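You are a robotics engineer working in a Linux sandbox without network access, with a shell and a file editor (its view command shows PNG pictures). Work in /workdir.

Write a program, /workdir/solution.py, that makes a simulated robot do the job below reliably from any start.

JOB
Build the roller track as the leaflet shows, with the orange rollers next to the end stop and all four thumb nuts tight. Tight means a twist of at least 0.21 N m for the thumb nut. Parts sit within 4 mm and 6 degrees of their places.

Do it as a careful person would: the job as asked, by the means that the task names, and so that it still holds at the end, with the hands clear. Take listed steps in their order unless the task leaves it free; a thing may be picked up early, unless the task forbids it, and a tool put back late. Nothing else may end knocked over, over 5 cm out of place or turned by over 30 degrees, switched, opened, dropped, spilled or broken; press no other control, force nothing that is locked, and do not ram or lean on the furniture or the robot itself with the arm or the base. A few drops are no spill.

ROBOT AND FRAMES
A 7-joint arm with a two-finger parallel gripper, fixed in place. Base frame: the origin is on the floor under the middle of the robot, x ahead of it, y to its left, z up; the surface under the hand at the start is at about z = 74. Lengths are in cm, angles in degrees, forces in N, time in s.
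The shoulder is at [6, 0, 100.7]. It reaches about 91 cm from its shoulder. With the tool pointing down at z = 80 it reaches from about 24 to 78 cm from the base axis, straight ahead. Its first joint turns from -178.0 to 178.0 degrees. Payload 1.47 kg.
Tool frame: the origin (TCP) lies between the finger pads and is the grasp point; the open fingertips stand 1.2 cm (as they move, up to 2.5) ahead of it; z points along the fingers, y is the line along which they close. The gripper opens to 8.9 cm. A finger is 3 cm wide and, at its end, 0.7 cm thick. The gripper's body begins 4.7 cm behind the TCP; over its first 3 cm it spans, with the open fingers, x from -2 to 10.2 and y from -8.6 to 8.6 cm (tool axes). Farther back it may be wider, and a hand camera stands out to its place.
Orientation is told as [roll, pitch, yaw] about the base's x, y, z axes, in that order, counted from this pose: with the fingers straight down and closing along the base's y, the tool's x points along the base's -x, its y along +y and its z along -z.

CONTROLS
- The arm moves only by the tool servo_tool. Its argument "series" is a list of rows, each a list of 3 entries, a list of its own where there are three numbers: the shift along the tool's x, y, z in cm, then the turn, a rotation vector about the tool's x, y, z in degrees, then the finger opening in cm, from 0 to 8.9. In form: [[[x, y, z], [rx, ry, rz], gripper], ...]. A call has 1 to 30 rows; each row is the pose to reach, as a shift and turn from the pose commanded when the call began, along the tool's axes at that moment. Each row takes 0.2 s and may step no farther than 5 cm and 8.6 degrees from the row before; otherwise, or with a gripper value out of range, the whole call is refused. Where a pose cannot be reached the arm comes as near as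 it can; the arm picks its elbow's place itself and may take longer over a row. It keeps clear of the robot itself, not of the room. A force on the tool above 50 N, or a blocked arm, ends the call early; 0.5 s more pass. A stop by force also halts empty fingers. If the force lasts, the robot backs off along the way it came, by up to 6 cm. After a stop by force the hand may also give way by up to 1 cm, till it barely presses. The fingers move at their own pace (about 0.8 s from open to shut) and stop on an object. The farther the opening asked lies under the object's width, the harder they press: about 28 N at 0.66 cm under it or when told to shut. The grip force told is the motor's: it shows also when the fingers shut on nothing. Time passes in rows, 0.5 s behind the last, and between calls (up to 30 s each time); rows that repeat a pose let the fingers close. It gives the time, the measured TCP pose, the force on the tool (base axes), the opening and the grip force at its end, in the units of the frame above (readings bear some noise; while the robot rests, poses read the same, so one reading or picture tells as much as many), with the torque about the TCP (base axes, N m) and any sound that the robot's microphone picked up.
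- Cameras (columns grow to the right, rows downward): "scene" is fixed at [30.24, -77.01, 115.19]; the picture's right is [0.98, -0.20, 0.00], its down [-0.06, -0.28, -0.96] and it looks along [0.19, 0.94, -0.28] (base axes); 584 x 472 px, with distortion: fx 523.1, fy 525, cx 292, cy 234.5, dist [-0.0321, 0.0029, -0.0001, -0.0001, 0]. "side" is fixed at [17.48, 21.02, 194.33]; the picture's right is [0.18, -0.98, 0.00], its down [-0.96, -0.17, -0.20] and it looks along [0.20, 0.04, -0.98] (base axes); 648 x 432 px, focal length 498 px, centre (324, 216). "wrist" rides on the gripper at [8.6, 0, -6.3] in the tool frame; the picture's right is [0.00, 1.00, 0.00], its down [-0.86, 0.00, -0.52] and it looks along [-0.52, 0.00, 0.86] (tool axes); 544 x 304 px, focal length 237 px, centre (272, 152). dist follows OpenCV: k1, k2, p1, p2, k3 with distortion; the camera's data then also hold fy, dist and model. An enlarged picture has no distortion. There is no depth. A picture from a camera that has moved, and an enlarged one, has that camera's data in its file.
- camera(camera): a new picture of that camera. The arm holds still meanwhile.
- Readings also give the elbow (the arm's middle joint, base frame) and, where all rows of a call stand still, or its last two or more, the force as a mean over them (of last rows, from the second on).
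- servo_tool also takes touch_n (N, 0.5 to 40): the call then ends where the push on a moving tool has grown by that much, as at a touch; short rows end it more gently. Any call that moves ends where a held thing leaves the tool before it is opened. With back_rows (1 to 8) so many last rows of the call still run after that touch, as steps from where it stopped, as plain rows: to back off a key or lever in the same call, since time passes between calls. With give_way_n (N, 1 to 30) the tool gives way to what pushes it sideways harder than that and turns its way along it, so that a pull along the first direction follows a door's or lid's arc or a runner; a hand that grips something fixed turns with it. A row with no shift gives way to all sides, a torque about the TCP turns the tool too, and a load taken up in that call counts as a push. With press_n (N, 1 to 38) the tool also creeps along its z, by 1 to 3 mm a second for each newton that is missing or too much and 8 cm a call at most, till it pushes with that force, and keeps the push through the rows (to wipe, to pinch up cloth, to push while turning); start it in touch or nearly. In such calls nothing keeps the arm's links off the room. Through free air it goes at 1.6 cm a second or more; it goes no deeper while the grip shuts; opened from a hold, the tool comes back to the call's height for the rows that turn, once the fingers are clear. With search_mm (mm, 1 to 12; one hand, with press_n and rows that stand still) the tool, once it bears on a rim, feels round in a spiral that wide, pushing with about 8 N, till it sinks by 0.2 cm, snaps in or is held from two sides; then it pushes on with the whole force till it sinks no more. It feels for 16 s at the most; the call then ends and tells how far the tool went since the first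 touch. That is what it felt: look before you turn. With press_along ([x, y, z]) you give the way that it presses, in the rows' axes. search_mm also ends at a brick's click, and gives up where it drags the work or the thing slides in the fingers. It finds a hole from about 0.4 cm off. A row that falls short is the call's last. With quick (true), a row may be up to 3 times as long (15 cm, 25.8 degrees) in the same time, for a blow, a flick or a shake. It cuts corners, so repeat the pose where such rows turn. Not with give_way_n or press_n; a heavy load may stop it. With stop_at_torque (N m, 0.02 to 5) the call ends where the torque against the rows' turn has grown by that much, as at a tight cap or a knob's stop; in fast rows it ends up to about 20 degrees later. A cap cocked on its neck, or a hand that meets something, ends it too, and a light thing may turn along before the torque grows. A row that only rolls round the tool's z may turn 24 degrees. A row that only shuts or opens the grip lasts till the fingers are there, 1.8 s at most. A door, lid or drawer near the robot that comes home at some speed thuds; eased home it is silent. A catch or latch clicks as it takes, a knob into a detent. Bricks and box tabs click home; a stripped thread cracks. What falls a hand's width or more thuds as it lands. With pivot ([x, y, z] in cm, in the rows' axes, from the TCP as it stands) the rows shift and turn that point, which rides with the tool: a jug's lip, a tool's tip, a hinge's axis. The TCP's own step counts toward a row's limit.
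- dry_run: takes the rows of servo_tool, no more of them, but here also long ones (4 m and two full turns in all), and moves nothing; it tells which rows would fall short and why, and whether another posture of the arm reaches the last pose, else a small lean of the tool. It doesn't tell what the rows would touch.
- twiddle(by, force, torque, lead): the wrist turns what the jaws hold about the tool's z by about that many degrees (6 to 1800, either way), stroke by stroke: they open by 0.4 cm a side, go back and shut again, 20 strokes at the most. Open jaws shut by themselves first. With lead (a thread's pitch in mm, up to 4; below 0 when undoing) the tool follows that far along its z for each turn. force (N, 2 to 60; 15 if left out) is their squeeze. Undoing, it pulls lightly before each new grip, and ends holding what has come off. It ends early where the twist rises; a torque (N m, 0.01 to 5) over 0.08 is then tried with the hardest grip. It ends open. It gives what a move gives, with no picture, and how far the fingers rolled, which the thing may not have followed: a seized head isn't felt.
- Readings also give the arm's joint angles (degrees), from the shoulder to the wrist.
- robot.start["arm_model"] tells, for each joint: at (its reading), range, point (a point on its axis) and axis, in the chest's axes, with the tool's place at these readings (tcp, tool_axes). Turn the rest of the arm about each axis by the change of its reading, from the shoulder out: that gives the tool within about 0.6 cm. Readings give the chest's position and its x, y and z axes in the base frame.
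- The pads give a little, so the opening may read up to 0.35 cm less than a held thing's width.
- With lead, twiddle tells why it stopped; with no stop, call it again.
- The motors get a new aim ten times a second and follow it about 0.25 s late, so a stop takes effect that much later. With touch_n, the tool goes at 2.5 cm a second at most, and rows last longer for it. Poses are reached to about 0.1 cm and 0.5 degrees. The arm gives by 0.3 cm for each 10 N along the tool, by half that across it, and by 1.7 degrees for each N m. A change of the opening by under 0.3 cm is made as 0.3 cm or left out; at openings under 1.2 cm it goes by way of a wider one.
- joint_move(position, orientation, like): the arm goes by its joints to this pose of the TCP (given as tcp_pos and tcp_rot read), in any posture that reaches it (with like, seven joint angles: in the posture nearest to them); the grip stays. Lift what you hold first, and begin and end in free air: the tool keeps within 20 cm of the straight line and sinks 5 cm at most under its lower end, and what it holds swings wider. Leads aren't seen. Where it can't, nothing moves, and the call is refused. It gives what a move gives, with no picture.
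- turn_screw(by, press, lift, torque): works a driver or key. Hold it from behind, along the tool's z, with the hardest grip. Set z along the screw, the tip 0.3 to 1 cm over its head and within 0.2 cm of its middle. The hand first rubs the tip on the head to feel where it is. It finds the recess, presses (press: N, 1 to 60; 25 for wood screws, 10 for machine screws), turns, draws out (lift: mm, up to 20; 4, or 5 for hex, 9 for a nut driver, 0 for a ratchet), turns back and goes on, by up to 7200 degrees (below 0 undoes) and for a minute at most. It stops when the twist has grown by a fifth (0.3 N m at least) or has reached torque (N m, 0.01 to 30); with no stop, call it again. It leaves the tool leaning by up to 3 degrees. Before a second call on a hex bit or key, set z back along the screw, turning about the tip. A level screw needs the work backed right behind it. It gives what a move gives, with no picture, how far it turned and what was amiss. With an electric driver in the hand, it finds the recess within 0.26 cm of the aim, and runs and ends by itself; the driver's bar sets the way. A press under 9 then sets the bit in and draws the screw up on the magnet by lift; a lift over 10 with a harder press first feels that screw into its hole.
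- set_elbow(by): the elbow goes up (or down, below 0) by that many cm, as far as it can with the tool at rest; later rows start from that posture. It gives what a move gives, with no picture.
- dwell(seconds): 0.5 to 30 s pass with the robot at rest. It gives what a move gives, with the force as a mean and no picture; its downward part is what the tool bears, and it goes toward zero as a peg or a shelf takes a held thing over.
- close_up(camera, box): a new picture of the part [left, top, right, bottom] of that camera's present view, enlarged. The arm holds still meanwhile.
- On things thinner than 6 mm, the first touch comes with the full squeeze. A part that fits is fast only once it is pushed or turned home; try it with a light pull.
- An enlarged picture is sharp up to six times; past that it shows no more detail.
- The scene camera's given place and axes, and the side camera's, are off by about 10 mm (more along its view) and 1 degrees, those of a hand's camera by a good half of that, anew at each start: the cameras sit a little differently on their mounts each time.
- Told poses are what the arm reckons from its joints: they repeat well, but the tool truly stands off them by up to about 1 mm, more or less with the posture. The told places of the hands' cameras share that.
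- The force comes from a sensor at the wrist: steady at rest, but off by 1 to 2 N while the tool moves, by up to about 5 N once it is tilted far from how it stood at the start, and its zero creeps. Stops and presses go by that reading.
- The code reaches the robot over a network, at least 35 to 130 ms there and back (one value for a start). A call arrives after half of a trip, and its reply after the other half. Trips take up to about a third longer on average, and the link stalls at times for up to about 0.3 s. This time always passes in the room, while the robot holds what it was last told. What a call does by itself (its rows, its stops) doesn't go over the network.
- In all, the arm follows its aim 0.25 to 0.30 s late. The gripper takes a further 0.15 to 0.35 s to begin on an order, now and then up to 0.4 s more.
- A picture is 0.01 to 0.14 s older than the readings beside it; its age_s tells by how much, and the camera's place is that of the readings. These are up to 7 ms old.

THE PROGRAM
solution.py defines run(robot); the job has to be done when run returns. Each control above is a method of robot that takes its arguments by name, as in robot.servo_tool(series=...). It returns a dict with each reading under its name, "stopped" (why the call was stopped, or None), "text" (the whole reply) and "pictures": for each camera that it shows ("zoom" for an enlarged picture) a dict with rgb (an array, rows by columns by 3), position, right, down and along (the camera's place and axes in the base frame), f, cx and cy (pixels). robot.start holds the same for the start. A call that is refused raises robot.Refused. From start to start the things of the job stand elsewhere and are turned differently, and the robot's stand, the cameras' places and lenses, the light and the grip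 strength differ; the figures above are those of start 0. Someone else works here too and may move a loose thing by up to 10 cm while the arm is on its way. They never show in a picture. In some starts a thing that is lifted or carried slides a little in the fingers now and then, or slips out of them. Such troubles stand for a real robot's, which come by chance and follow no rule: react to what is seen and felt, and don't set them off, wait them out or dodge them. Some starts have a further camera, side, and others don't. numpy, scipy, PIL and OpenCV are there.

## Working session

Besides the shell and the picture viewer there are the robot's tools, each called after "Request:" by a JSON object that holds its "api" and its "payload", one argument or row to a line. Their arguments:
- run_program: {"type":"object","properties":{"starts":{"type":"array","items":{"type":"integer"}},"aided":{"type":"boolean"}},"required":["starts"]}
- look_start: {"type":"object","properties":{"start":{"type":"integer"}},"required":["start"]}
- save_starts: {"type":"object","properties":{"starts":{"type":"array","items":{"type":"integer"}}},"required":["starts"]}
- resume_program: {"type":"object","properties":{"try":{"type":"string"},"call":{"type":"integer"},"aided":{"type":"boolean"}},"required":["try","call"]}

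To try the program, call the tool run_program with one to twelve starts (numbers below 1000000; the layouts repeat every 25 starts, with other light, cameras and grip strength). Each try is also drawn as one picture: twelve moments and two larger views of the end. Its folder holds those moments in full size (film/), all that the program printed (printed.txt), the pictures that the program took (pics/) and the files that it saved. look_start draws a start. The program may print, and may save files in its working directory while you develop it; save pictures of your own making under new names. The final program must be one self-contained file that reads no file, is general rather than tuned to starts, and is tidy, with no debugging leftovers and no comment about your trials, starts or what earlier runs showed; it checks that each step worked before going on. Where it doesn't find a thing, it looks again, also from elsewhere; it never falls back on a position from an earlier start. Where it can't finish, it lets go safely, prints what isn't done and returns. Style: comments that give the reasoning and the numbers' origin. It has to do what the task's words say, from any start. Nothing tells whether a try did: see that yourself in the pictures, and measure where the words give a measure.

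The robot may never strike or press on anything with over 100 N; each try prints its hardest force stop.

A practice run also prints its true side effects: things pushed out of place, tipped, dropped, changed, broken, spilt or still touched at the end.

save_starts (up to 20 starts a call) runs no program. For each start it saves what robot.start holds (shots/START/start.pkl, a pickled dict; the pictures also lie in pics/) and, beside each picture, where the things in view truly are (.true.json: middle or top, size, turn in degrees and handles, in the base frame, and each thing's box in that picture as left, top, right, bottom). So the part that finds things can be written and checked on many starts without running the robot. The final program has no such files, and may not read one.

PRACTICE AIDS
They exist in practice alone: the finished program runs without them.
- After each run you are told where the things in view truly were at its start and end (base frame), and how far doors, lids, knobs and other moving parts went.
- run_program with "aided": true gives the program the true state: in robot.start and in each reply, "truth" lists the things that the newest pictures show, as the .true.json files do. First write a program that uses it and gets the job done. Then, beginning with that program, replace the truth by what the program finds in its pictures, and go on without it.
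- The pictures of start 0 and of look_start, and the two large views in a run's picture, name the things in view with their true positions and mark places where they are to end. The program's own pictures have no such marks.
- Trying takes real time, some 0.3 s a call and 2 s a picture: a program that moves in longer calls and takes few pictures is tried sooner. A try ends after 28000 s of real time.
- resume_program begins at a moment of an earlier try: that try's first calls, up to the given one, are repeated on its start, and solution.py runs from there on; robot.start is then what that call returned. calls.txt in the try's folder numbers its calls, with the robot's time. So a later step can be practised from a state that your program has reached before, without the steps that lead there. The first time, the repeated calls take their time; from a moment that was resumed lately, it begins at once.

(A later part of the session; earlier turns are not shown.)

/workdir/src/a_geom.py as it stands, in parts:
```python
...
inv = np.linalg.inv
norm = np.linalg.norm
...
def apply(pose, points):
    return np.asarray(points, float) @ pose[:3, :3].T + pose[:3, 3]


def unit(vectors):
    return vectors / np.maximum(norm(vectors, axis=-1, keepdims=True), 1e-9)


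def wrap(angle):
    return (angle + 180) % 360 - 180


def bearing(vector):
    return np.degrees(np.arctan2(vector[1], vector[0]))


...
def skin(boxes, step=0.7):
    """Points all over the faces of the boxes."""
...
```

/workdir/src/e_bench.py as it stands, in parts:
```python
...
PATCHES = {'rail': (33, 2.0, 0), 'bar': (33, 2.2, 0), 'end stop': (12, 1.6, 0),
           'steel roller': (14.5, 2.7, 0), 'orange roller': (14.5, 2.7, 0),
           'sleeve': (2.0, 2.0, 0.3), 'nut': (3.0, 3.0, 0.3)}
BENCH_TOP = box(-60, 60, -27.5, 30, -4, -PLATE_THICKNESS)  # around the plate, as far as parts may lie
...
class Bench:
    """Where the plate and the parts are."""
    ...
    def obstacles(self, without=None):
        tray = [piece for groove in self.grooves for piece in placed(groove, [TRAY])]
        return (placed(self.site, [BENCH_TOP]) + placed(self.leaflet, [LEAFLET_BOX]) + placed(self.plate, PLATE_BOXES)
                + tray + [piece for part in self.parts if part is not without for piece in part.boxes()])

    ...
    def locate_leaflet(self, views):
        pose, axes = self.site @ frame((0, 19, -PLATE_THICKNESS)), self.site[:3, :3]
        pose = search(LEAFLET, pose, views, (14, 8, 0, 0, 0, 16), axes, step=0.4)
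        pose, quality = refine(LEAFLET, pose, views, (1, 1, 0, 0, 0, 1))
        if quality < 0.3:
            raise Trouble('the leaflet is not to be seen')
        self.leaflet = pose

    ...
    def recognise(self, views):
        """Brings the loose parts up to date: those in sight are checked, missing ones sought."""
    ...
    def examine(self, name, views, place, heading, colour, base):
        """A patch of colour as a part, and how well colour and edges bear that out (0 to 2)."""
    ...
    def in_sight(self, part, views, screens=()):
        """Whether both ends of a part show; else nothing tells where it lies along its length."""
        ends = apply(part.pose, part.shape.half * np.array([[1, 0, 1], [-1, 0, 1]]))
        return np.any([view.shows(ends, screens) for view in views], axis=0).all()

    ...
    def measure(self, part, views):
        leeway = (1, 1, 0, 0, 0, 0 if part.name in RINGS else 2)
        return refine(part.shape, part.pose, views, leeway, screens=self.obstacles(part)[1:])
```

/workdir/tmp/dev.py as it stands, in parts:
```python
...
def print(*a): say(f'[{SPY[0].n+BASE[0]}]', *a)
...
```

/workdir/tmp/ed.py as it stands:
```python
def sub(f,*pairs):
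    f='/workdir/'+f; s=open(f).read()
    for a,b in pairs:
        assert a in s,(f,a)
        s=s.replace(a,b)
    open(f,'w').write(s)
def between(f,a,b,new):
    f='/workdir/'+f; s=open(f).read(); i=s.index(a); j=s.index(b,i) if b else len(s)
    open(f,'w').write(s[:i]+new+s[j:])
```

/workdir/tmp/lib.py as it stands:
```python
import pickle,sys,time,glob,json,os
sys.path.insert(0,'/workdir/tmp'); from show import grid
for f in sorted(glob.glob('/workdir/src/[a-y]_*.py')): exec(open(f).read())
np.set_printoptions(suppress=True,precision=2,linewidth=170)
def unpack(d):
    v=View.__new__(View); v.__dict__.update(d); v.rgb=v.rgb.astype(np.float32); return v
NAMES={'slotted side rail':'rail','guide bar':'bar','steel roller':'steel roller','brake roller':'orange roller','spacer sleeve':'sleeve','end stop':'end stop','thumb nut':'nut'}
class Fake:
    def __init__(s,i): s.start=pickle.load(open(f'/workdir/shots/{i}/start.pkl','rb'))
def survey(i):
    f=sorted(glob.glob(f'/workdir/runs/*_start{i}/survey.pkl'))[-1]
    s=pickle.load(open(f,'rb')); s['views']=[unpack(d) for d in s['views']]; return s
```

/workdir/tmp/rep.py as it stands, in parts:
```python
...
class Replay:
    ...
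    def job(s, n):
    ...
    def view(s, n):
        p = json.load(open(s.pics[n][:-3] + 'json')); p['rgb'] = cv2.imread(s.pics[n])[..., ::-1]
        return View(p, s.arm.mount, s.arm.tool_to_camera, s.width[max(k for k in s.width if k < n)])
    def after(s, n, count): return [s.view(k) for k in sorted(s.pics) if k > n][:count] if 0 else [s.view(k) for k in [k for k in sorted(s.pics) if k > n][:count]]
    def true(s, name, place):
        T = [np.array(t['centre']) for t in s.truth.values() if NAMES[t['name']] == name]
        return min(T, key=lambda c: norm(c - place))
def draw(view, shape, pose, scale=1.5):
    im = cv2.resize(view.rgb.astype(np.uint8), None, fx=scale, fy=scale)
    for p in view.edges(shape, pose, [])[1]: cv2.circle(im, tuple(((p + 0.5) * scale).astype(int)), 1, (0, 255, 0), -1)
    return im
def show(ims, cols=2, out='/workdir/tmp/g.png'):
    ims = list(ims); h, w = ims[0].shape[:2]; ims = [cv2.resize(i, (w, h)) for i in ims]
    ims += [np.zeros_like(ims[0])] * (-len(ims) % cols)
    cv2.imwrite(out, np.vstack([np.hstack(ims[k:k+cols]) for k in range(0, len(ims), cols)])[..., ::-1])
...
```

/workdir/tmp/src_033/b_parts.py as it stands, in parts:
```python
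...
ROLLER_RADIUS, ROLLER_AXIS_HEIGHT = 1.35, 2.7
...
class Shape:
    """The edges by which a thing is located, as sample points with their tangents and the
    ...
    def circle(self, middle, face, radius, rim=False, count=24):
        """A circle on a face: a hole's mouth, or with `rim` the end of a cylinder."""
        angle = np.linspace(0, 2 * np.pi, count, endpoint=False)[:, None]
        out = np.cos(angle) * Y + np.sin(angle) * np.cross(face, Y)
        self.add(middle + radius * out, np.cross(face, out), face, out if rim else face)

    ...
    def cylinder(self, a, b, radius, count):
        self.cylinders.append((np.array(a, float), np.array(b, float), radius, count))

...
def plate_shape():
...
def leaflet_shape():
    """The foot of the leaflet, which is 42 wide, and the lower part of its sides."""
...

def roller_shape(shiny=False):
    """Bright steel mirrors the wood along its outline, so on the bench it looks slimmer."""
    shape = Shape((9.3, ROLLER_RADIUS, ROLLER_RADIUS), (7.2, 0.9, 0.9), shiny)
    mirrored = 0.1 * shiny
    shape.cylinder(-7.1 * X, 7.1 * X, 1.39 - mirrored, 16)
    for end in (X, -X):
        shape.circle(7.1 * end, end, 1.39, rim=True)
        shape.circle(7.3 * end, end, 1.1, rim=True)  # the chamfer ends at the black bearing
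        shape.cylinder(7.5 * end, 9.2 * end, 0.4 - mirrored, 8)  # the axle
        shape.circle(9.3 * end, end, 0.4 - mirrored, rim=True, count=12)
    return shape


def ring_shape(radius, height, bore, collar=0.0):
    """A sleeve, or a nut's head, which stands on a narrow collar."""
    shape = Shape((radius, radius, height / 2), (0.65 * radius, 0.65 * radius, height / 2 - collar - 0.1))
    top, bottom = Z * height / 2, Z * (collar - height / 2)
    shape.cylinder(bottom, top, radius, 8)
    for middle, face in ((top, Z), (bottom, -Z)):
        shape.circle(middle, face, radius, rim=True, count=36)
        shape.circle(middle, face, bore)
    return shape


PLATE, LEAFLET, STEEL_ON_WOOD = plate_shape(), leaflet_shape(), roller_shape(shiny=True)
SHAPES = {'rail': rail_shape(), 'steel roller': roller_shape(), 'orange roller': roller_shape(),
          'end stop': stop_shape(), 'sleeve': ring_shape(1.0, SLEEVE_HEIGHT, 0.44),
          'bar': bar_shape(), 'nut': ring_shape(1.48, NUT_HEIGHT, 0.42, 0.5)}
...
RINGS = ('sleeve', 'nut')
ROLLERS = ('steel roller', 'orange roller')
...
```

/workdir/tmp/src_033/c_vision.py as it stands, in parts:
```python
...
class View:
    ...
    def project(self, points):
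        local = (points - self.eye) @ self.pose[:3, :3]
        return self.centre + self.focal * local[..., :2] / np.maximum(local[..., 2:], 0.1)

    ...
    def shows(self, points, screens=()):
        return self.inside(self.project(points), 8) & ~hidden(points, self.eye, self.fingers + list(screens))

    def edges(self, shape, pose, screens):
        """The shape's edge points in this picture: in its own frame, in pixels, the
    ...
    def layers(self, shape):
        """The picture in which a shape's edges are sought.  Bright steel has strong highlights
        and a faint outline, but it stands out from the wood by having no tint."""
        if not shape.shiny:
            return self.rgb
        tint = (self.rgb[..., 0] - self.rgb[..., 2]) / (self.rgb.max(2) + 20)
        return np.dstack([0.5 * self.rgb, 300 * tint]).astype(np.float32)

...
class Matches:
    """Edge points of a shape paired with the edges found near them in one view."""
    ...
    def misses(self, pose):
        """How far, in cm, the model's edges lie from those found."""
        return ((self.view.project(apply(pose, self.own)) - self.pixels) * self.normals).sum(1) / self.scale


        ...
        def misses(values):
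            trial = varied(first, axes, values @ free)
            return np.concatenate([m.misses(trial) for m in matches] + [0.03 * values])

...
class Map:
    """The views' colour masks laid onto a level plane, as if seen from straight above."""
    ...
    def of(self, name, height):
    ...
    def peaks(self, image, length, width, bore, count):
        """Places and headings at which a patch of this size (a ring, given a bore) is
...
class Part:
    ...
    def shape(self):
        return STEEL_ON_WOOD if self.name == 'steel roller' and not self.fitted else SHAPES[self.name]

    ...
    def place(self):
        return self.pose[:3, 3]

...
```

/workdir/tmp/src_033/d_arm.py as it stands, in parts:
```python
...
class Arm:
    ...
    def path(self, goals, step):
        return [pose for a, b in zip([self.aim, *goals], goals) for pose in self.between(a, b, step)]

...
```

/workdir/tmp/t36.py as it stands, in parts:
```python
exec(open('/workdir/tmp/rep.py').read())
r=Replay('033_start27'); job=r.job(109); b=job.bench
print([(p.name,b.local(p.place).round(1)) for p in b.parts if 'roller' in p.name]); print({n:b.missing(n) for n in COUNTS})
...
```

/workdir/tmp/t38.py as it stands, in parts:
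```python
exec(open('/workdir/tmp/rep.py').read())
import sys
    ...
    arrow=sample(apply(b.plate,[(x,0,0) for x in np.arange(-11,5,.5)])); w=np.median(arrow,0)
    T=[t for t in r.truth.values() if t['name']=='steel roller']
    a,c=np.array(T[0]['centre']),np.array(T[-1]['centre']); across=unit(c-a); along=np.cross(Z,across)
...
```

```bash
cd /workdir && cat > tmp/t39.py <<'EOF'
exec(open('/workdir/tmp/rep.py').read())
r=Replay('033_start27'); n=61; job=r.job(n); b=job.bench
V=[r.view(k) for k in [k for k in sorted(r.pics) if k<=n][-24:]]
b.parts=[p for p in b.parts if p.name!='steel roller']; b.grooves=[]
corners = apply(b.site, skin([BENCH_TOP], 999)); plan = Map(V, corners.min(0), corners.max(0))
name='steel roller'; im=plan.of(name,b.level+2.15); ims=[]
for peak in plan.peaks(im,*PATCHES[name],10):
    m,p=b.examine(name,V,*peak,0.8); q=b.measure(p,V)[1]
    print(peak, round(m,2), round(q,2), p.place-r.true(name,p.place))
    if norm(p.place-r.true(name,p.place))<2 and len(ims)<2:
        vs=sorted(V,key=lambda v:-len(v.edges(p.shape,p.pose,[])[0]))[:2]
        ims+=[draw(v,p.shape,p.pose) for v in vs]
show(ims+[np.dstack([im*255]*3).astype(np.uint8), np.clip(vs[0].layers(p.shape)[...,[3,3,3]]+100,0,255).astype(np.uint8)])
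EOF
python3 tmp/t39.py
```

```text
(array([ 76.86, -46.5 ]), np.float64(91.0344827586207), np.float64(0.643953263759613)) 1.29 0.66 [-0.12 -0.06 -0.04]
(array([ 65.66, -44.1 ]), np.float64(86.89655172413794), np.float64(0.6149292588233948)) 1.18 0.58 [-0.11 -0.05 -0.04]
(array([89.86,  2.3 ]), np.float64(82.75862068965517), np.float64(0.600662887096405)) 0 0.25 [13.46 48.8  -0.04]
(array([ 60.26, -45.7 ]), np.float64(86.89655172413794), np.float64(0.5867201685905457)) 1.15 0.56 [-0.04  0.   -0.04]
(array([ 49.86, -44.7 ]), np.float64(91.0344827586207), np.float64(0.5834782123565674)) 1.07 0.52 [-0.14 -0.05 -0.04]
(array([ 88.06, -10.7 ]), np.float64(82.75862068965517), np.float64(0.5177817940711975)) 0 0.4 [11.66 35.8  -0.04]
(array([ 77.06, -19.5 ]), np.float64(86.89655172413794), np.float64(0.5053265690803528)) 0.0 0.15 [ 1.05 27.48 -0.04]
(array([77.06,  1.5 ]), np.float64(91.0344827586207), np.float64(0.489313006401062)) 0.0 0.15 [ 1.11 47.44 -0.04]
(array([ 59.66, -19.5 ]), np.float64(95.17241379310346), np.float64(0.4575740396976471)) 0.0 0.16 [-0.32 27.51 -0.04]
(array([ 85.46, -68.9 ]), np.float64(0.0), np.float64(0.4466463327407837)) 0.0 0.15 [  7.55 -21.46  -0.04]
```

View /workdir/tmp/g.png

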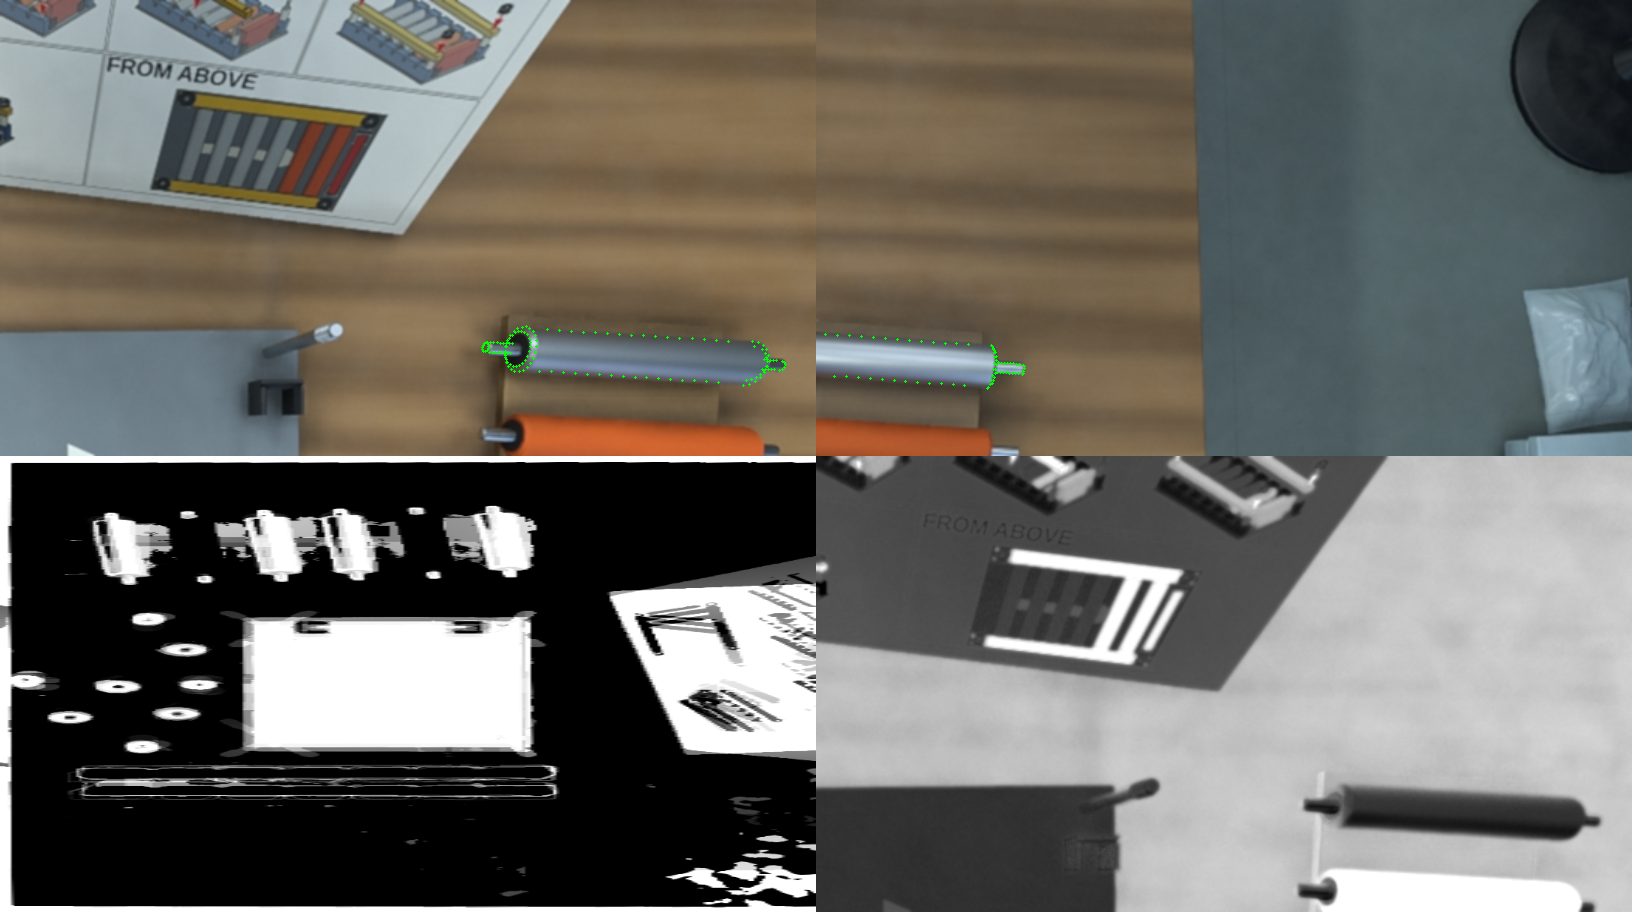

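```bash
cd /workdir && cat tmp/lib.py | head -30; cat > tmp/t40.py <<'EOF'
exec(open('/workdir/tmp/rep.py').read())
def hsv(c): return cv2.cvtColor((c/255).astype(np.float32)[None],cv2.COLOR_RGB2HSV)[0]
for run in sorted(os.path.basename(d) for d in glob.glob('/workdir/runs/03[13]_*')+glob.glob('/workdir/runs/029_*')):
    r=Replay(run); n=r.states[0][1]; job=r.job(n); b=job.bench
    V=[r.view(k) for k in [k for k in sorted(r.pics) if k<=n][-24:]]
    def sample(points):
        out=[]
        for v in V:
            ok=v.shows(points)&(unit(v.eye-points)[:,2]>0.85); px=v.project(points[ok]).astype(int); out.append(v.rgb[px[:,1],px[:,0]])
        return np.vstack(out)
    arrow=sample(apply(b.plate,[(x,0,0) for x in np.arange(-11,5,.5)])); w=np.median(arrow,0)
    W=[]
    for v in V:
        c=v.rgb[::6,::6].reshape(-1,3); h=hsv(c); m=(abs(h[:,0]-30)<12)&(abs(h[:,1]-.44)<.2)
        if m.mean()>.03: W.append(np.median(c[m],0))
    W=np.array(W); Wb=W/w*220; H=hsv(Wb)
    T=[t for t in r.truth.values() if 'roller' in t['name']]; T.sort(key=lambda t:t['centre'][0])
    a,c=np.array(T[0]['centre']),np.array(T[-1]['centre']); across=unit(c-a); along=np.cross(Z,across)
    pts=np.array([np.array(t['centre'])+along*u+across*v+Z*np.sqrt(1.35**2-v*v) for t in T if 'steel' in t['name'] for u in np.arange(-6,6,.5) for v in np.arange(-1,1.01,.2)])
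    tp=np.array([np.array(t['centre'])+along*u+across*2.7-Z*1.35 for t in T[:-1] for u in np.arange(-6,6,.5)])
    tint=lambda s:(lambda s:(s[:,0]-s[:,2])/s.max(1))(s/w)
    print(run[4:],'wood wb hue',np.percentile(H[:,0],[0,50,100]).round(0),'sat',np.percentile(H[:,1],[0,50,100]).round(2),'val',np.percentile(H[:,2],[0,50,100]).round(2),'steel tint',np.percentile(tint(sample(pts)),[5,50,90]).round(2),'tray',np.percentile(tint(sample(tp)),[15,50]).round(2))
EOF
python3 tmp/t40.py
```

```text
import pickle,sys,time,glob,json,os
sys.path.insert(0,'/workdir/tmp'); from show import grid
for f in sorted(glob.glob('/workdir/src/[a-y]_*.py')): exec(open(f).read())
np.set_printoptions(suppress=True,precision=2,linewidth=170)
def unpack(d):
    v=View.__new__(View); v.__dict__.update(d); v.rgb=v.rgb.astype(np.float32); return v
NAMES={'slotted side rail':'rail','guide bar':'bar','steel roller':'steel roller','brake roller':'orange roller','spacer sleeve':'sleeve','end stop':'end stop','thumb nut':'nut'}
class Fake:
    def __init__(s,i): s.start=pickle.load(open(f'/workdir/shots/{i}/start.pkl','rb'))
def survey(i):
    f=sorted(glob.glob(f'/workdir/runs/*_start{i}/survey.pkl'))[-1]
    s=pickle.load(open(f,'rb')); s['views']=[unpack(d) for d in s['views']]; return s
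start0 wood wb hue [26. 27. 28.] sat [0.37 0.4  0.42] val [0.41 0.49 0.6 ] steel tint [-0.3  -0.09  0.13] tray [0.32 0.34]
start1 wood wb hue [27. 29. 30.] sat [0.37 0.4  0.42] val [0.4  0.49 0.59] steel tint [-0.25 -0.08 -0.  ] tray [0.3  0.32]
start10 wood wb hue [26. 27. 29.] sat [0.38 0.4  0.42] val [0.39 0.48 0.63] steel tint [-0.31 -0.08  0.  ] tray [0.32 0.33]
start11 wood wb hue [27. 28. 30.] sat [0.38 0.4  0.43] val [0.4  0.49 0.6 ] steel tint [-0.11 -0.08  0.14] tray [0.29 0.31]
start2 wood wb hue [27. 28. 29.] sat [0.37 0.4  0.42] val [0.44 0.49 0.54] steel tint [-0.16 -0.07  0.01] tray [0.3  0.31]
start3 wood wb hue [27. 28. 29.] sat [0.38 0.41 0.43] val [0.42 0.49 0.6 ] steel tint [-0.28 -0.09 -0.04] tray [0.3  0.32]
start4 wood wb hue [27. 28. 30.] sat [0.37 0.4  0.42] val [0.41 0.51 0.62] steel tint [-0.29 -0.09  0.03] tray [0.32 0.34]
start5 wood wb hue [26. 28. 29.] sat [0.37 0.4  0.42] val [0.42 0.48 0.58] steel tint [-0.16 -0.08 -0.03] tray [0.3  0.33]
start6 wood wb hue [26. 27. 28.] sat [0.38 0.4  0.42] val [0.39 0.46 0.53] steel tint [-0.32 -0.08  0.05] tray [0.3  0.32]
start7 wood wb hue [26. 28. 29.] sat [0.36 0.41 0.44] val [0.41 0.49 0.52] steel tint [-0.3  -0.07  0.  ] tray [0.29 0.32]
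start8 wood wb hue [27. 28. 29.] sat [0.37 0.41 0.44] val [0.39 0.48 0.54] steel tint [-0.19 -0.08  0.03] tray [0.29 0.33]
start9 wood wb hue [26. 27. 28.] sat [0.37 0.4  0.42] val [0.41 0.5  0.57] steel tint [-0.18 -0.08 -0.05] tray [0.3  0.33]
start10 wood wb hue [26. 27. 28.] sat [0.37 0.39 0.42] val [0.37 0.47 0.57] steel tint [-0.31 -0.09  0.  ] tray [0.3  0.32]
start25 wood wb hue [25. 27. 28.] sat [0.37 0.41 0.43] val [0.4  0.48 0.52] steel tint [-0.19 -0.08  0.05] tray [0.29 0.32]
start26 wood wb hue [26. 27. 29.] sat [0.37 0.39 0.42] val [0.41 0.48 0.57] steel tint [-0.22 -0.08  0.03] tray [0.28 0.3 ]
start28 wood wb hue [27. 28. 29.] sat [0.36 0.39 0.42] val [0.46 0.51 0.6 ] steel tint [-0.2  -0.07 -0.02] tray [0.29 0.31]
start30 wood wb hue [27. 27. 29.] sat [0.37 0.4  0.43] val [0.44 0.49 0.57] steel tint [-0.14 -0.07  0.01] tray [0.31 0.33]
start32 wood wb hue [25. 26. 27.] sat [0.39 0.42 0.44] val [0.44 0.5  0.55] steel tint [-0.24 -0.05  0.02] tray [0.31 0.33]
start27 wood wb hue [27. 29. 30.] sat [0.38 0.4  0.43] val [0.44 0.51 0.61] steel tint [-0.22 -0.09  0.05] tray [0.3  0.32]
start28 wood wb hue [26. 27. 28.] sat [0.36 0.4  0.42] val [0.45 0.51 0.6 ] steel tint [-0.19 -0.07 -0.02] tray [0.29 0.31]
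start29 wood wb hue [27. 28. 30.] sat [0.37 0.41 0.43] val [0.42 0.51 0.57] steel tint [-0.31 -0.07 -0.02] tray [0.3  0.31]
start30 wood wb hue [27. 28. 29.] sat [0.38 0.41 0.43] val [0.44 0.5  0.58] steel tint [-0.13 -0.07  0.02] tray [0.31 0.33]
start31 wood wb hue [27. 28. 29.] sat [0.37 0.41 0.44] val [0.39 0.48 0.57] steel tint [-0.25 -0.09  0.15] tray [0.28 0.31]
start33 wood wb hue [27. 28. 29.] sat [0.37 0.4  0.42] val [0.38 0.48 0.6 ] steel tint [-0.13 -0.09 -0.01] tray [0.28 0.31]
start34 wood wb hue [26. 28. 29.] sat [0.36 0.4  0.43] val [0.4  0.48 0.56] steel tint [-0.19 -0.09 -0.05] tray [0.28 0.32]
start36 wood wb hue [27. 28. 29.] sat [0.37 0.41 0.44] val [0.44 0.52 0.6 ] steel tint [-0.14 -0.07  0.  ] tray [0.29 0.31]
```

```bash
cd /workdir && python3 - <<'EOF'
exec(open('/workdir/tmp/ed.py').read())
between('src/c_vision.py','def colour_mask','CELL = ','''def to_hsv(rgb):
    return cv2.split(cv2.cvtColor(rgb.astype(np.float32), cv2.COLOR_RGB2HSV))


def colour_mask(view, name):
    """Where the picture has a part's colour.  The bench's wood serves as a grey card: in a
    light that makes the plate's arrow white, its red, green and blue are 0.5, 0.39 and 0.3."""
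    rgb = cv2.GaussianBlur(view.rgb, (0, 0), 0.8) / 255
    hue, saturation, _ = to_hsv(rgb)
    wood = (abs(hue - 30) < 13) & (abs(saturation - 0.42) < 0.2)
    if wood.mean() > 0.03:
        rgb = rgb * [0.5, 0.39, 0.3] / np.median(rgb[wood], axis=0)
    hue, saturation, value = to_hsv(rgb)
    masks = {'rail': (abs(hue - 220) < 20) & (saturation > 0.3),
             'bar': (abs(hue - 46) < 10) & (saturation > 0.55),
             'orange roller': (abs(hue - 15.5) < 5.5) & (saturation > 0.6),
             'end stop': (abs(wrap(hue + 1)) < 10) & (saturation > 0.45),
             'steel roller': (saturation < np.where(abs(hue - 220) < 40, 0.35, 0.2)) & (value > 0.2),
             'sleeve': (saturation < 0.2) & (value > 0.58),
             'nut': (saturation < np.where(abs(hue - 220) < 40, 0.35, 0.2)) & (value < 0.36)}
    return masks[name].astype(np.float32)


''')
EOF
cat > tmp/t41.py <<'EOF'
exec(open('/workdir/tmp/rep.py').read())
S={n:[] for n in SHAPES}
def bal(view):
    rgb = cv2.GaussianBlur(view.rgb, (0, 0), 0.8) / 255
    hue, saturation, _ = to_hsv(rgb)
    wood = (abs(hue - 30) < 13) & (abs(saturation - 0.42) < 0.2)
    if wood.mean() > 0.03: rgb = rgb * [0.5, 0.39, 0.3] / np.median(rgb[wood], axis=0)
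    return np.dstack(to_hsv(rgb))
for run in sorted(os.path.basename(d) for d in glob.glob('/workdir/runs/03[13]_*')):
    r=Replay(run); n=r.states[0][1]; job=r.job(n); b=job.bench
    V=[r.view(k) for k in [k for k in sorted(r.pics) if k<=n][-24:]]
    for v in V:
        H=bal(v)
        for p in b.parts:
            h=p.shape.half
            if p.name in RINGS: pts=[(0.72*h[0]*np.cos(a),0.72*h[0]*np.sin(a),h[2]) for a in np.arange(0,6.28,.4)]
            elif p.name in ROLLERS: pts=[(x,y,np.sqrt(1.35**2-y*y)) for x in np.arange(-6,6.1,2) for y in (-.9,-.45,0,.45,.9)]
            else: pts=[(x,0,h[2]) for x in np.linspace(-.8,.8,16)*h[0]]
            pts=apply(p.pose,pts); ok=v.shows(pts,b.obstacles(p)[1:])&(unit(v.eye-pts)[:,2]>0.8); px=v.project(pts[ok]).round().astype(int)
            S[p.name].append(H[px[:,1],px[:,0]])
for n,s in S.items():
    s=np.vstack(s)
    if n=='end stop': s[:,0]=wrap(s[:,0])
    print(n,*[np.percentile(s[:,k],[1,10,50,90,99]).round(2) for k in range(3)])
EOF
python3 tmp/t41.py
```

```text
rail [218.05 218.64 219.59 221.59 227.67] [0.33 0.46 0.53 0.59 0.67] [0.23 0.3  0.61 0.66 0.7 ]
steel roller [ 11.4  212.65 227.41 285.35 350.31] [0.01 0.04 0.07 0.18 0.29] [0.38 0.47 0.74 0.93 1.06]
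orange roller [14.78 15.74 16.7  17.36 17.81] [0.67 0.72 0.76 0.8  0.82] [0.59 0.65 0.75 0.82 0.86]
end stop [-0.37  0.26  0.93  1.62  2.17] [0.56 0.61 0.64 0.66 0.68] [0.63 0.67 0.71 0.76 0.79]
sleeve [  2.7   20.31 226.95 333.2  356.08] [0.   0.01 0.02 0.03 0.07] [0.76 0.81 0.86 0.92 1.01]
bar [41.88 42.91 44.14 45.14 45.83] [0.54 0.63 0.72 0.75 0.78] [0.71 0.74 0.78 0.85 1.  ]
nut [210.17 219.23 229.31 243.51 259.12] [0.03 0.05 0.07 0.1  0.12] [0.23 0.24 0.27 0.3  0.32]
```

```bash
cd /workdir && python3 - <<'EOF'
exec(open('/workdir/tmp/ed.py').read())
sub('src/c_vision.py',("""(saturation < np.where(abs(hue - 220) < 40, 0.35, 0.2)) & (value > 0.2)""","(saturation < 0.22) & (value > 0.3)"),
("""(saturation < np.where(abs(hue - 220) < 40, 0.35, 0.2)) & (value < 0.36)""","(saturation < 0.22) & (value < 0.4)"),
("(saturation < 0.2) & (value > 0.58)","(saturation < 0.22) & (value > 0.58)"),
("(abs(hue - 46) < 10) & (saturation > 0.55)","(abs(hue - 44) < 8) & (saturation > 0.55)"),
("(abs(hue - 15.5) < 5.5) & (saturation > 0.6)","(abs(hue - 16) < 6) & (saturation > 0.6)"),
("(abs(wrap(hue + 1)) < 10)","(abs(wrap(hue)) < 9)"))
EOF
cat > tmp/t42.py <<'EOF'
exec(open('/workdir/tmp/rep.py').read())
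import sys
runs=sorted(os.path.basename(d) for d in glob.glob('/workdir/runs/03[13]_*')+glob.glob('/workdir/runs/029_*'))[int(sys.argv[1])::2]
ex=Bench.examine; REC=[]
def examine(s,name,views,place,heading,colour,base):
    m,p=ex(s,name,views,place,heading,colour,base); REC.append((name,m,colour,p)); return m,p
Bench.examine=examine
for run in runs:
    r=Replay(run); n=r.states[0][1]; job=r.job(n); b=job.bench
    V=[r.view(k) for k in [k for k in sorted(r.pics) if k<=n][-24:]]
    b.parts=[]; b.grooves=[]; REC.clear(); b.locate_leaflet(V); b.recognise(V)
    out=[]
    for name in SHAPES:
        good=[(m,c) for n_,m,c,p in REC if n_==name and p in b.parts]; bad=[m for n_,m,c,p in REC if n_==name and p not in b.parts]
        out.append(f"{name[:3]} {min(good)[0]:.2f}({min(good)[1]:.2f})/{max(bad,default=0):.1f}")
    print(run[4:],len(b.parts),len(b.grooves),' '.join(out),flush=True)
EOF
(python3 tmp/t42.py 0 > tmp/o1.txt 2>&1 &  python3 tmp/t42.py 1 > tmp/o2.txt 2>&1; wait); cat tmp/o1.txt tmp/o2.txt
```

```text
start0 19 6 rai 1.69(0.72)/0.0 ste 1.31(0.73)/0.0 ora 1.48(0.96)/0.0 end 1.28(0.59)/0.0 sle 1.76(0.89)/0.0 bar 1.78(0.88)/0.0 nut 1.84(0.97)/0.0
start10 19 6 rai 1.42(0.55)/0.0 ste 1.24(0.69)/0.0 ora 1.46(0.96)/0.0 end 1.41(0.65)/0.0 sle 1.80(0.90)/0.0 bar 1.67(0.84)/0.0 nut 1.86(0.98)/0.0
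start2 19 6 rai 1.52(0.60)/0.0 ste 1.46(0.90)/0.0 ora 1.62(0.95)/0.0 end 1.35(0.62)/0.0 sle 1.77(0.90)/0.0 bar 1.56(0.75)/0.0 nut 1.81(0.95)/0.0
start4 19 6 rai 1.63(0.68)/0.0 ste 1.27(0.68)/0.0 ora 1.52(0.96)/0.0 end 1.31(0.60)/0.0 sle 1.74(0.91)/0.0 bar 1.75(0.85)/0.0 nut 1.82(0.99)/0.0
start6 19 6 rai 1.67(0.70)/0.0 ste 1.33(0.69)/0.0 ora 1.57(0.96)/0.0 end 1.48(0.64)/0.0 sle 1.83(0.90)/0.0 bar 1.72(0.83)/0.0 nut 1.92(0.96)/0.0
start8 19 6 rai 1.59(0.67)/0.0 ste 1.34(0.80)/0.0 ora 1.53(0.96)/0.0 end 1.38(0.59)/0.0 sle 1.80(0.90)/0.0 bar 1.69(0.86)/0.0 nut 1.88(0.97)/0.0
start10 19 6 rai 1.50(0.54)/0.0 ste 1.25(0.67)/0.0 ora 1.53(0.95)/0.0 end 1.39(0.65)/0.0 sle 1.79(0.90)/0.0 bar 1.71(0.83)/0.0 nut 1.90(0.99)/0.0
start26 19 6 rai 1.56(0.60)/0.0 ste 1.44(0.89)/0.0 ora 1.54(0.96)/0.0 end 1.41(0.63)/0.0 sle 1.81(0.92)/0.0 bar 1.78(0.86)/0.0 nut 1.30(0.45)/0.0
start30 19 6 rai 1.56(0.64)/0.0 ste 1.55(0.91)/0.0 ora 1.64(0.97)/0.0 end 1.71(0.85)/0.0 sle 1.83(0.86)/0.0 bar 1.69(0.78)/0.0 nut 1.92(0.95)/0.0
start27 19 6 rai 1.50(0.60)/0.0 ste 1.26(0.75)/0.0 ora 1.53(0.96)/0.0 end 1.40(0.63)/0.0 sle 1.71(0.90)/0.0 bar 1.72(0.78)/0.0 nut 1.75(0.97)/0.0
start29 19 6 rai 1.59(0.68)/0.0 ste 1.22(0.67)/0.0 ora 1.52(0.95)/0.0 end 1.37(0.58)/0.0 sle 1.78(0.88)/0.0 bar 1.63(0.84)/0.0 nut 1.85(0.98)/0.0
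start31 19 6 rai 1.33(0.71)/0.0 ste 1.24(0.76)/0.0 ora 1.44(0.93)/0.0 end 1.26(0.60)/0.0 sle 1.47(0.86)/0.0 bar 1.38(0.82)/0.0 nut 1.55(0.95)/0.0
start34 19 6 rai 1.46(0.58)/0.0 ste 1.33(0.83)/0.0 ora 1.47(0.96)/0.0 end 1.64(0.90)/0.0 sle 1.53(0.91)/0.0 bar 1.62(0.84)/0.0 nut 1.57(0.95)/0.0
start1 19 6 rai 1.55(0.59)/0.0 ste 1.37(0.77)/0.0 ora 1.58(0.99)/0.0 end 1.37(0.61)/0.0 sle 1.82(0.89)/0.0 bar 1.79(0.89)/0.0 nut 1.42(0.48)/0.0
start11 19 6 rai 1.53(0.60)/0.0 ste 1.27(0.79)/0.0 ora 1.51(0.95)/0.0 end 1.39(0.56)/0.0 sle 1.76(0.91)/0.0 bar 1.75(0.89)/0.0 nut 1.84(0.98)/0.0
start3 19 6 rai 1.67(0.70)/0.0 ste 1.34(0.74)/0.0 ora 1.54(0.93)/0.0 end 1.73(0.85)/0.0 sle 1.85(0.89)/0.0 bar 1.80(0.91)/0.0 nut 1.69(0.72)/0.0
start5 19 6 rai 1.52(0.75)/0.0 ste 1.33(0.81)/0.0 ora 1.50(0.98)/0.0 end 1.74(0.90)/0.0 sle 1.77(0.93)/0.0 bar 1.51(0.77)/0.0 nut 1.79(0.98)/0.0
start7 19 6 rai 1.59(0.71)/0.0 ste 1.31(0.70)/0.0 ora 1.59(0.96)/0.0 end 1.65(0.77)/0.0 sle 1.82(0.87)/0.0 bar 1.78(0.91)/0.0 nut 1.92(0.96)/0.0
start9 19 6 rai 1.44(0.52)/0.0 ste 1.56(0.93)/0.0 ora 1.59(0.96)/0.0 end 1.75(0.90)/0.0 sle 1.69(0.88)/0.0 bar 1.69(0.84)/0.0 nut 1.86(0.96)/0.0
start25 19 6 rai 1.68(0.73)/0.0 ste 1.56(0.94)/0.0 ora 1.64(0.96)/0.0 end 1.42(0.59)/0.0 sle 1.84(0.86)/0.0 bar 1.76(0.86)/0.0 nut 1.91(0.94)/0.0
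start28 19 6 rai 1.52(0.66)/0.0 ste 1.39(0.88)/0.0 ora 1.46(0.94)/0.0 end 1.69(0.87)/0.0 sle 1.82(0.90)/0.0 bar 1.66(0.87)/0.0 nut 1.50(0.62)/0.0
start32 19 6 rai 1.65(0.75)/0.0 ste 1.39(0.78)/0.0 ora 1.57(0.97)/0.0 end 1.63(0.79)/0.0 sle 1.84(0.90)/0.0 bar 1.77(0.91)/0.0 nut 1.92(0.97)/0.0
start28 19 6 rai 1.53(0.67)/0.0 ste 1.33(0.88)/0.0 ora 1.40(0.94)/0.0 end 1.67(0.87)/0.0 sle 1.74(0.89)/0.0 bar 1.74(0.87)/0.0 nut 1.55(0.65)/0.0
start30 19 6 rai 1.58(0.65)/0.0 ste 1.56(0.91)/0.0 ora 1.60(0.97)/0.0 end 1.60(0.84)/0.0 sle 1.79(0.87)/0.0 bar 1.64(0.77)/0.0 nut 1.81(0.95)/0.0
start33 19 6 rai 1.62(0.66)/0.0 ste 1.46(0.86)/0.0 ora 1.53(0.96)/0.0 end 1.47(0.60)/0.0 sle 1.82(0.89)/0.0 bar 1.73(0.85)/0.0 nut 1.91(0.99)/0.0
start36 19 6 rai 1.58(0.63)/0.0 ste 1.48(0.91)/0.0 ora 1.58(0.94)/0.0 end 1.45(0.57)/0.0 sle 1.80(0.85)/0.0 bar 1.74(0.84)/0.0 nut 1.89(0.94)/0.0
```

```bash
cd /workdir && cat > tmp/t43.py <<'EOF'
exec(open('/workdir/tmp/rep.py').read())
import collections
S=collections.defaultdict(list)
def group(o):
    x,rr=abs(o[0]),np.hypot(o[1],o[2])
    if x<7.05: return 'body'
    if abs(x-7.1)<.01: return 'rim'
    if abs(x-7.3)<.01: return 'chamf'
    if abs(x-9.3)<.01: return 'tip'
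    return 'axle'
for run in sorted(os.path.basename(d) for d in glob.glob('/workdir/runs/03[13]_*')):
    r=Replay(run); n=r.states[0][1]; job=r.job(n); b=job.bench
    V=[r.view(k) for k in [k for k in sorted(r.pics) if k<=n][-24:]]
    for p in b.parts:
        if p.name not in ROLLERS: continue
        pose=b.measure(p,V)[0]; blur=0.09 if p.shape.shiny else 0.04
        for v in V:
            own=v.edges(p.shape,pose,b.obstacles(p)[1:])[0]
            if not len(own): continue
            m=Matches(v,p.shape,pose,0.03+blur,b.obstacles(p)[1:]); miss=m.misses(pose)
            d={tuple(o):(x,s) for o,x,s in zip(m.own,miss,m.scale)}
            for o in own:
                x,s=d.get(tuple(o),(np.nan,1)); facing=np.sign(o[0])*(apply(inv(pose),v.eye)[0]-o[0])>0
                S[p.name,group(o),bool(facing) if group(o) in('rim','chamf','tip') else None].append((abs(x)<max(blur,.9/s),np.isnan(x),abs(x)))
for k in sorted(S,key=str):
    a=np.array(S[k],float); print(k,len(a),'good',a[:,0].mean().round(2),'none',a[:,1].mean().round(2),'miss',np.nanmedian(a[:,2]).round(2))
EOF
python3 tmp/t43.py; grep -h "MEASURE .* roller loose" runs/03[13]*/log.txt | sed 's/MEASURE \([a-z]*\) .* q\([0-9.]*\).*/\1 \2/' | sort | awk '{a[$1]=a[$1]" "$2} END{for(k in a) print k,substr(a[k],1,100)}'
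```

```text
('orange roller', 'axle', None) 3025 good 0.43 none 0.09 miss 0.09
('orange roller', 'body', None) 3566 good 0.75 none 0.02 miss 0.03
('orange roller', 'chamf', False) 1704 good 0.6 none 0.03 miss 0.06
('orange roller', 'chamf', True) 1435 good 0.7 none 0.02 miss 0.05
('orange roller', 'rim', False) 1695 good 0.56 none 0.01 miss 0.07
('orange roller', 'rim', True) 1428 good 0.6 none 0.13 miss 0.05
('orange roller', 'tip', False) 809 good 0.39 none 0.02 miss 0.1
('orange roller', 'tip', True) 687 good 0.61 none 0.08 miss 0.06
('steel roller', 'axle', None) 5592 good 0.67 none 0.03 miss 0.05
('steel roller', 'body', None) 6507 good 0.51 none 0.04 miss 0.08
('steel roller', 'chamf', False) 3026 good 0.46 none 0.02 miss 0.1
('steel roller', 'chamf', True) 2829 good 0.54 none 0.05 miss 0.08
('steel roller', 'rim', False) 3079 good 0.78 none 0.02 miss 0.05
('steel roller', 'rim', True) 2768 good 0.57 none 0.09 miss 0.07
('steel roller', 'tip', False) 1507 good 0.75 none 0.01 miss 0.05
('steel roller', 'tip', True) 1277 good 0.59 none 0.16 miss 0.05
orange  0.52 0.58 0.60 0.60 0.60 0.61 0.64 0.64 0.64 0.67 0.67 0.68 0.69 0.69 0.70 0.70 0.70 0.71 0.71 0.71
steel  0.54 0.60 0.62 0.62 0.64 0.64 0.65 0.66 0.66 0.67 0.67 0.67 0.67 0.67 0.68 0.68 0.69 0.69 0.69 0.69
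```

```bash
cd /workdir && python3 - <<'EOF'
exec(open('/workdir/tmp/ed.py').read())
between('src/b_parts.py','def roller_shape','def ring_shape','''def roller_shape(axle=0.4, body=1.39, shiny=False):
    shape = Shape((9.3, ROLLER_RADIUS, ROLLER_RADIUS), (7.2, 0.9, 0.9), shiny)
    shape.cylinder(-7.1 * X, 7.1 * X, body, 16)
    for end in (X, -X):
        shape.circle(7.1 * end, end, 1.39, rim=True)
        shape.circle(7.3 * end, end, 1.1, rim=True)  # the chamfer ends at the black bearing
        shape.cylinder(7.5 * end, 9.2 * end, axle, 8)
        shape.circle(9.3 * end, end, axle, rim=True, count=12)
    return shape


''')
sub('src/b_parts.py',("PLATE, LEAFLET, STEEL_ON_WOOD = plate_shape(), leaflet_shape(), roller_shape(shiny=True)\n","""PLATE, LEAFLET = plate_shape(), leaflet_shape()
# Bright steel mirrors the wood along its outline, so on the bench it looks 0.1 slimmer.
ON_WOOD = {'steel roller': roller_shape(0.3, 1.29, True), 'orange roller': roller_shape(0.3, 1.39, True)}
"""))
sub('src/c_vision.py',("return STEEL_ON_WOOD if self.name == 'steel roller' and not self.fitted else SHAPES[self.name]","return ON_WOOD[self.name] if self.name in ROLLERS and not self.fitted else SHAPES[self.name]"))
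EOF
cat > tmp/t44.py <<'EOF'
exec(open('/workdir/tmp/rep.py').read())
import collections
S=collections.defaultdict(list)
for run in sorted(os.path.basename(d) for d in glob.glob('/workdir/runs/03[13]_*')):
    r=Replay(run); n0=r.states[0][1]; job=r.job(n0); b=job.bench
    V=[r.view(k) for k in [k for k in sorted(r.pics) if k<=n0][-24:]]
    R=[p for p in b.parts if p.name in ROLLERS]
    for p in R:
        pose,q=b.measure(p,V); S[p.name,'survey'].append(q); S[p.name,'err'].append(norm((pose[:3,3]-r.true(p.name,p.place))[:2]))
    for name,n in r.states:
        if 'roller' not in name: continue
        j=r.job(n); c=j.bench; V=r.after(n,4); loose=[p for p in c.parts if p.name in ROLLERS and not p.fitted]
        for p in R:
            if not c.in_sight(p,V): continue
            here=[o for o in loose if norm(o.place-p.place)<1]
            if here:
                o=here[0]; q=c.measure(o,V)[1]; S[p.name,'find'].append(q)
                c.parts.remove(o); m=[c.examine(p.name,V,o.place[:2],bearing(o.pose[:3,0]),0,base)[0] for base in (0.8,0)]; c.parts.append(o)
                S[p.name,'tray-bench'].append(m[0]-m[1])
            else: S[p.name,'gone'].append(c.measure(p,V)[1])
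for k in sorted(S): print(k,len(S[k]),np.percentile(S[k],[0,5,25,50,95,100]).round(2))
EOF
python3 tmp/t44.py
```

```text
('orange roller', 'err') 28 [0.04 0.04 0.07 0.1  0.22 0.28]
('orange roller', 'find') 82 [0.61 0.64 0.73 0.78 0.85 0.91]
('orange roller', 'survey') 28 [0.48 0.49 0.55 0.6  0.68 0.7 ]
('orange roller', 'tray-bench') 82 [-0.    0.    0.08  0.13  0.27  0.86]
('steel roller', 'err') 54 [0.02 0.03 0.06 0.09 0.2  0.27]
('steel roller', 'find') 108 [0.62 0.67 0.73 0.77 0.87 0.91]
('steel roller', 'gone') 55 [0.15 0.16 0.2  0.23 0.41 0.56]
('steel roller', 'survey') 54 [0.45 0.49 0.55 0.6  0.71 0.75]
('steel roller', 'tray-bench') 108 [-0.04  0.02  0.09  0.13  0.26  0.7 ]
```

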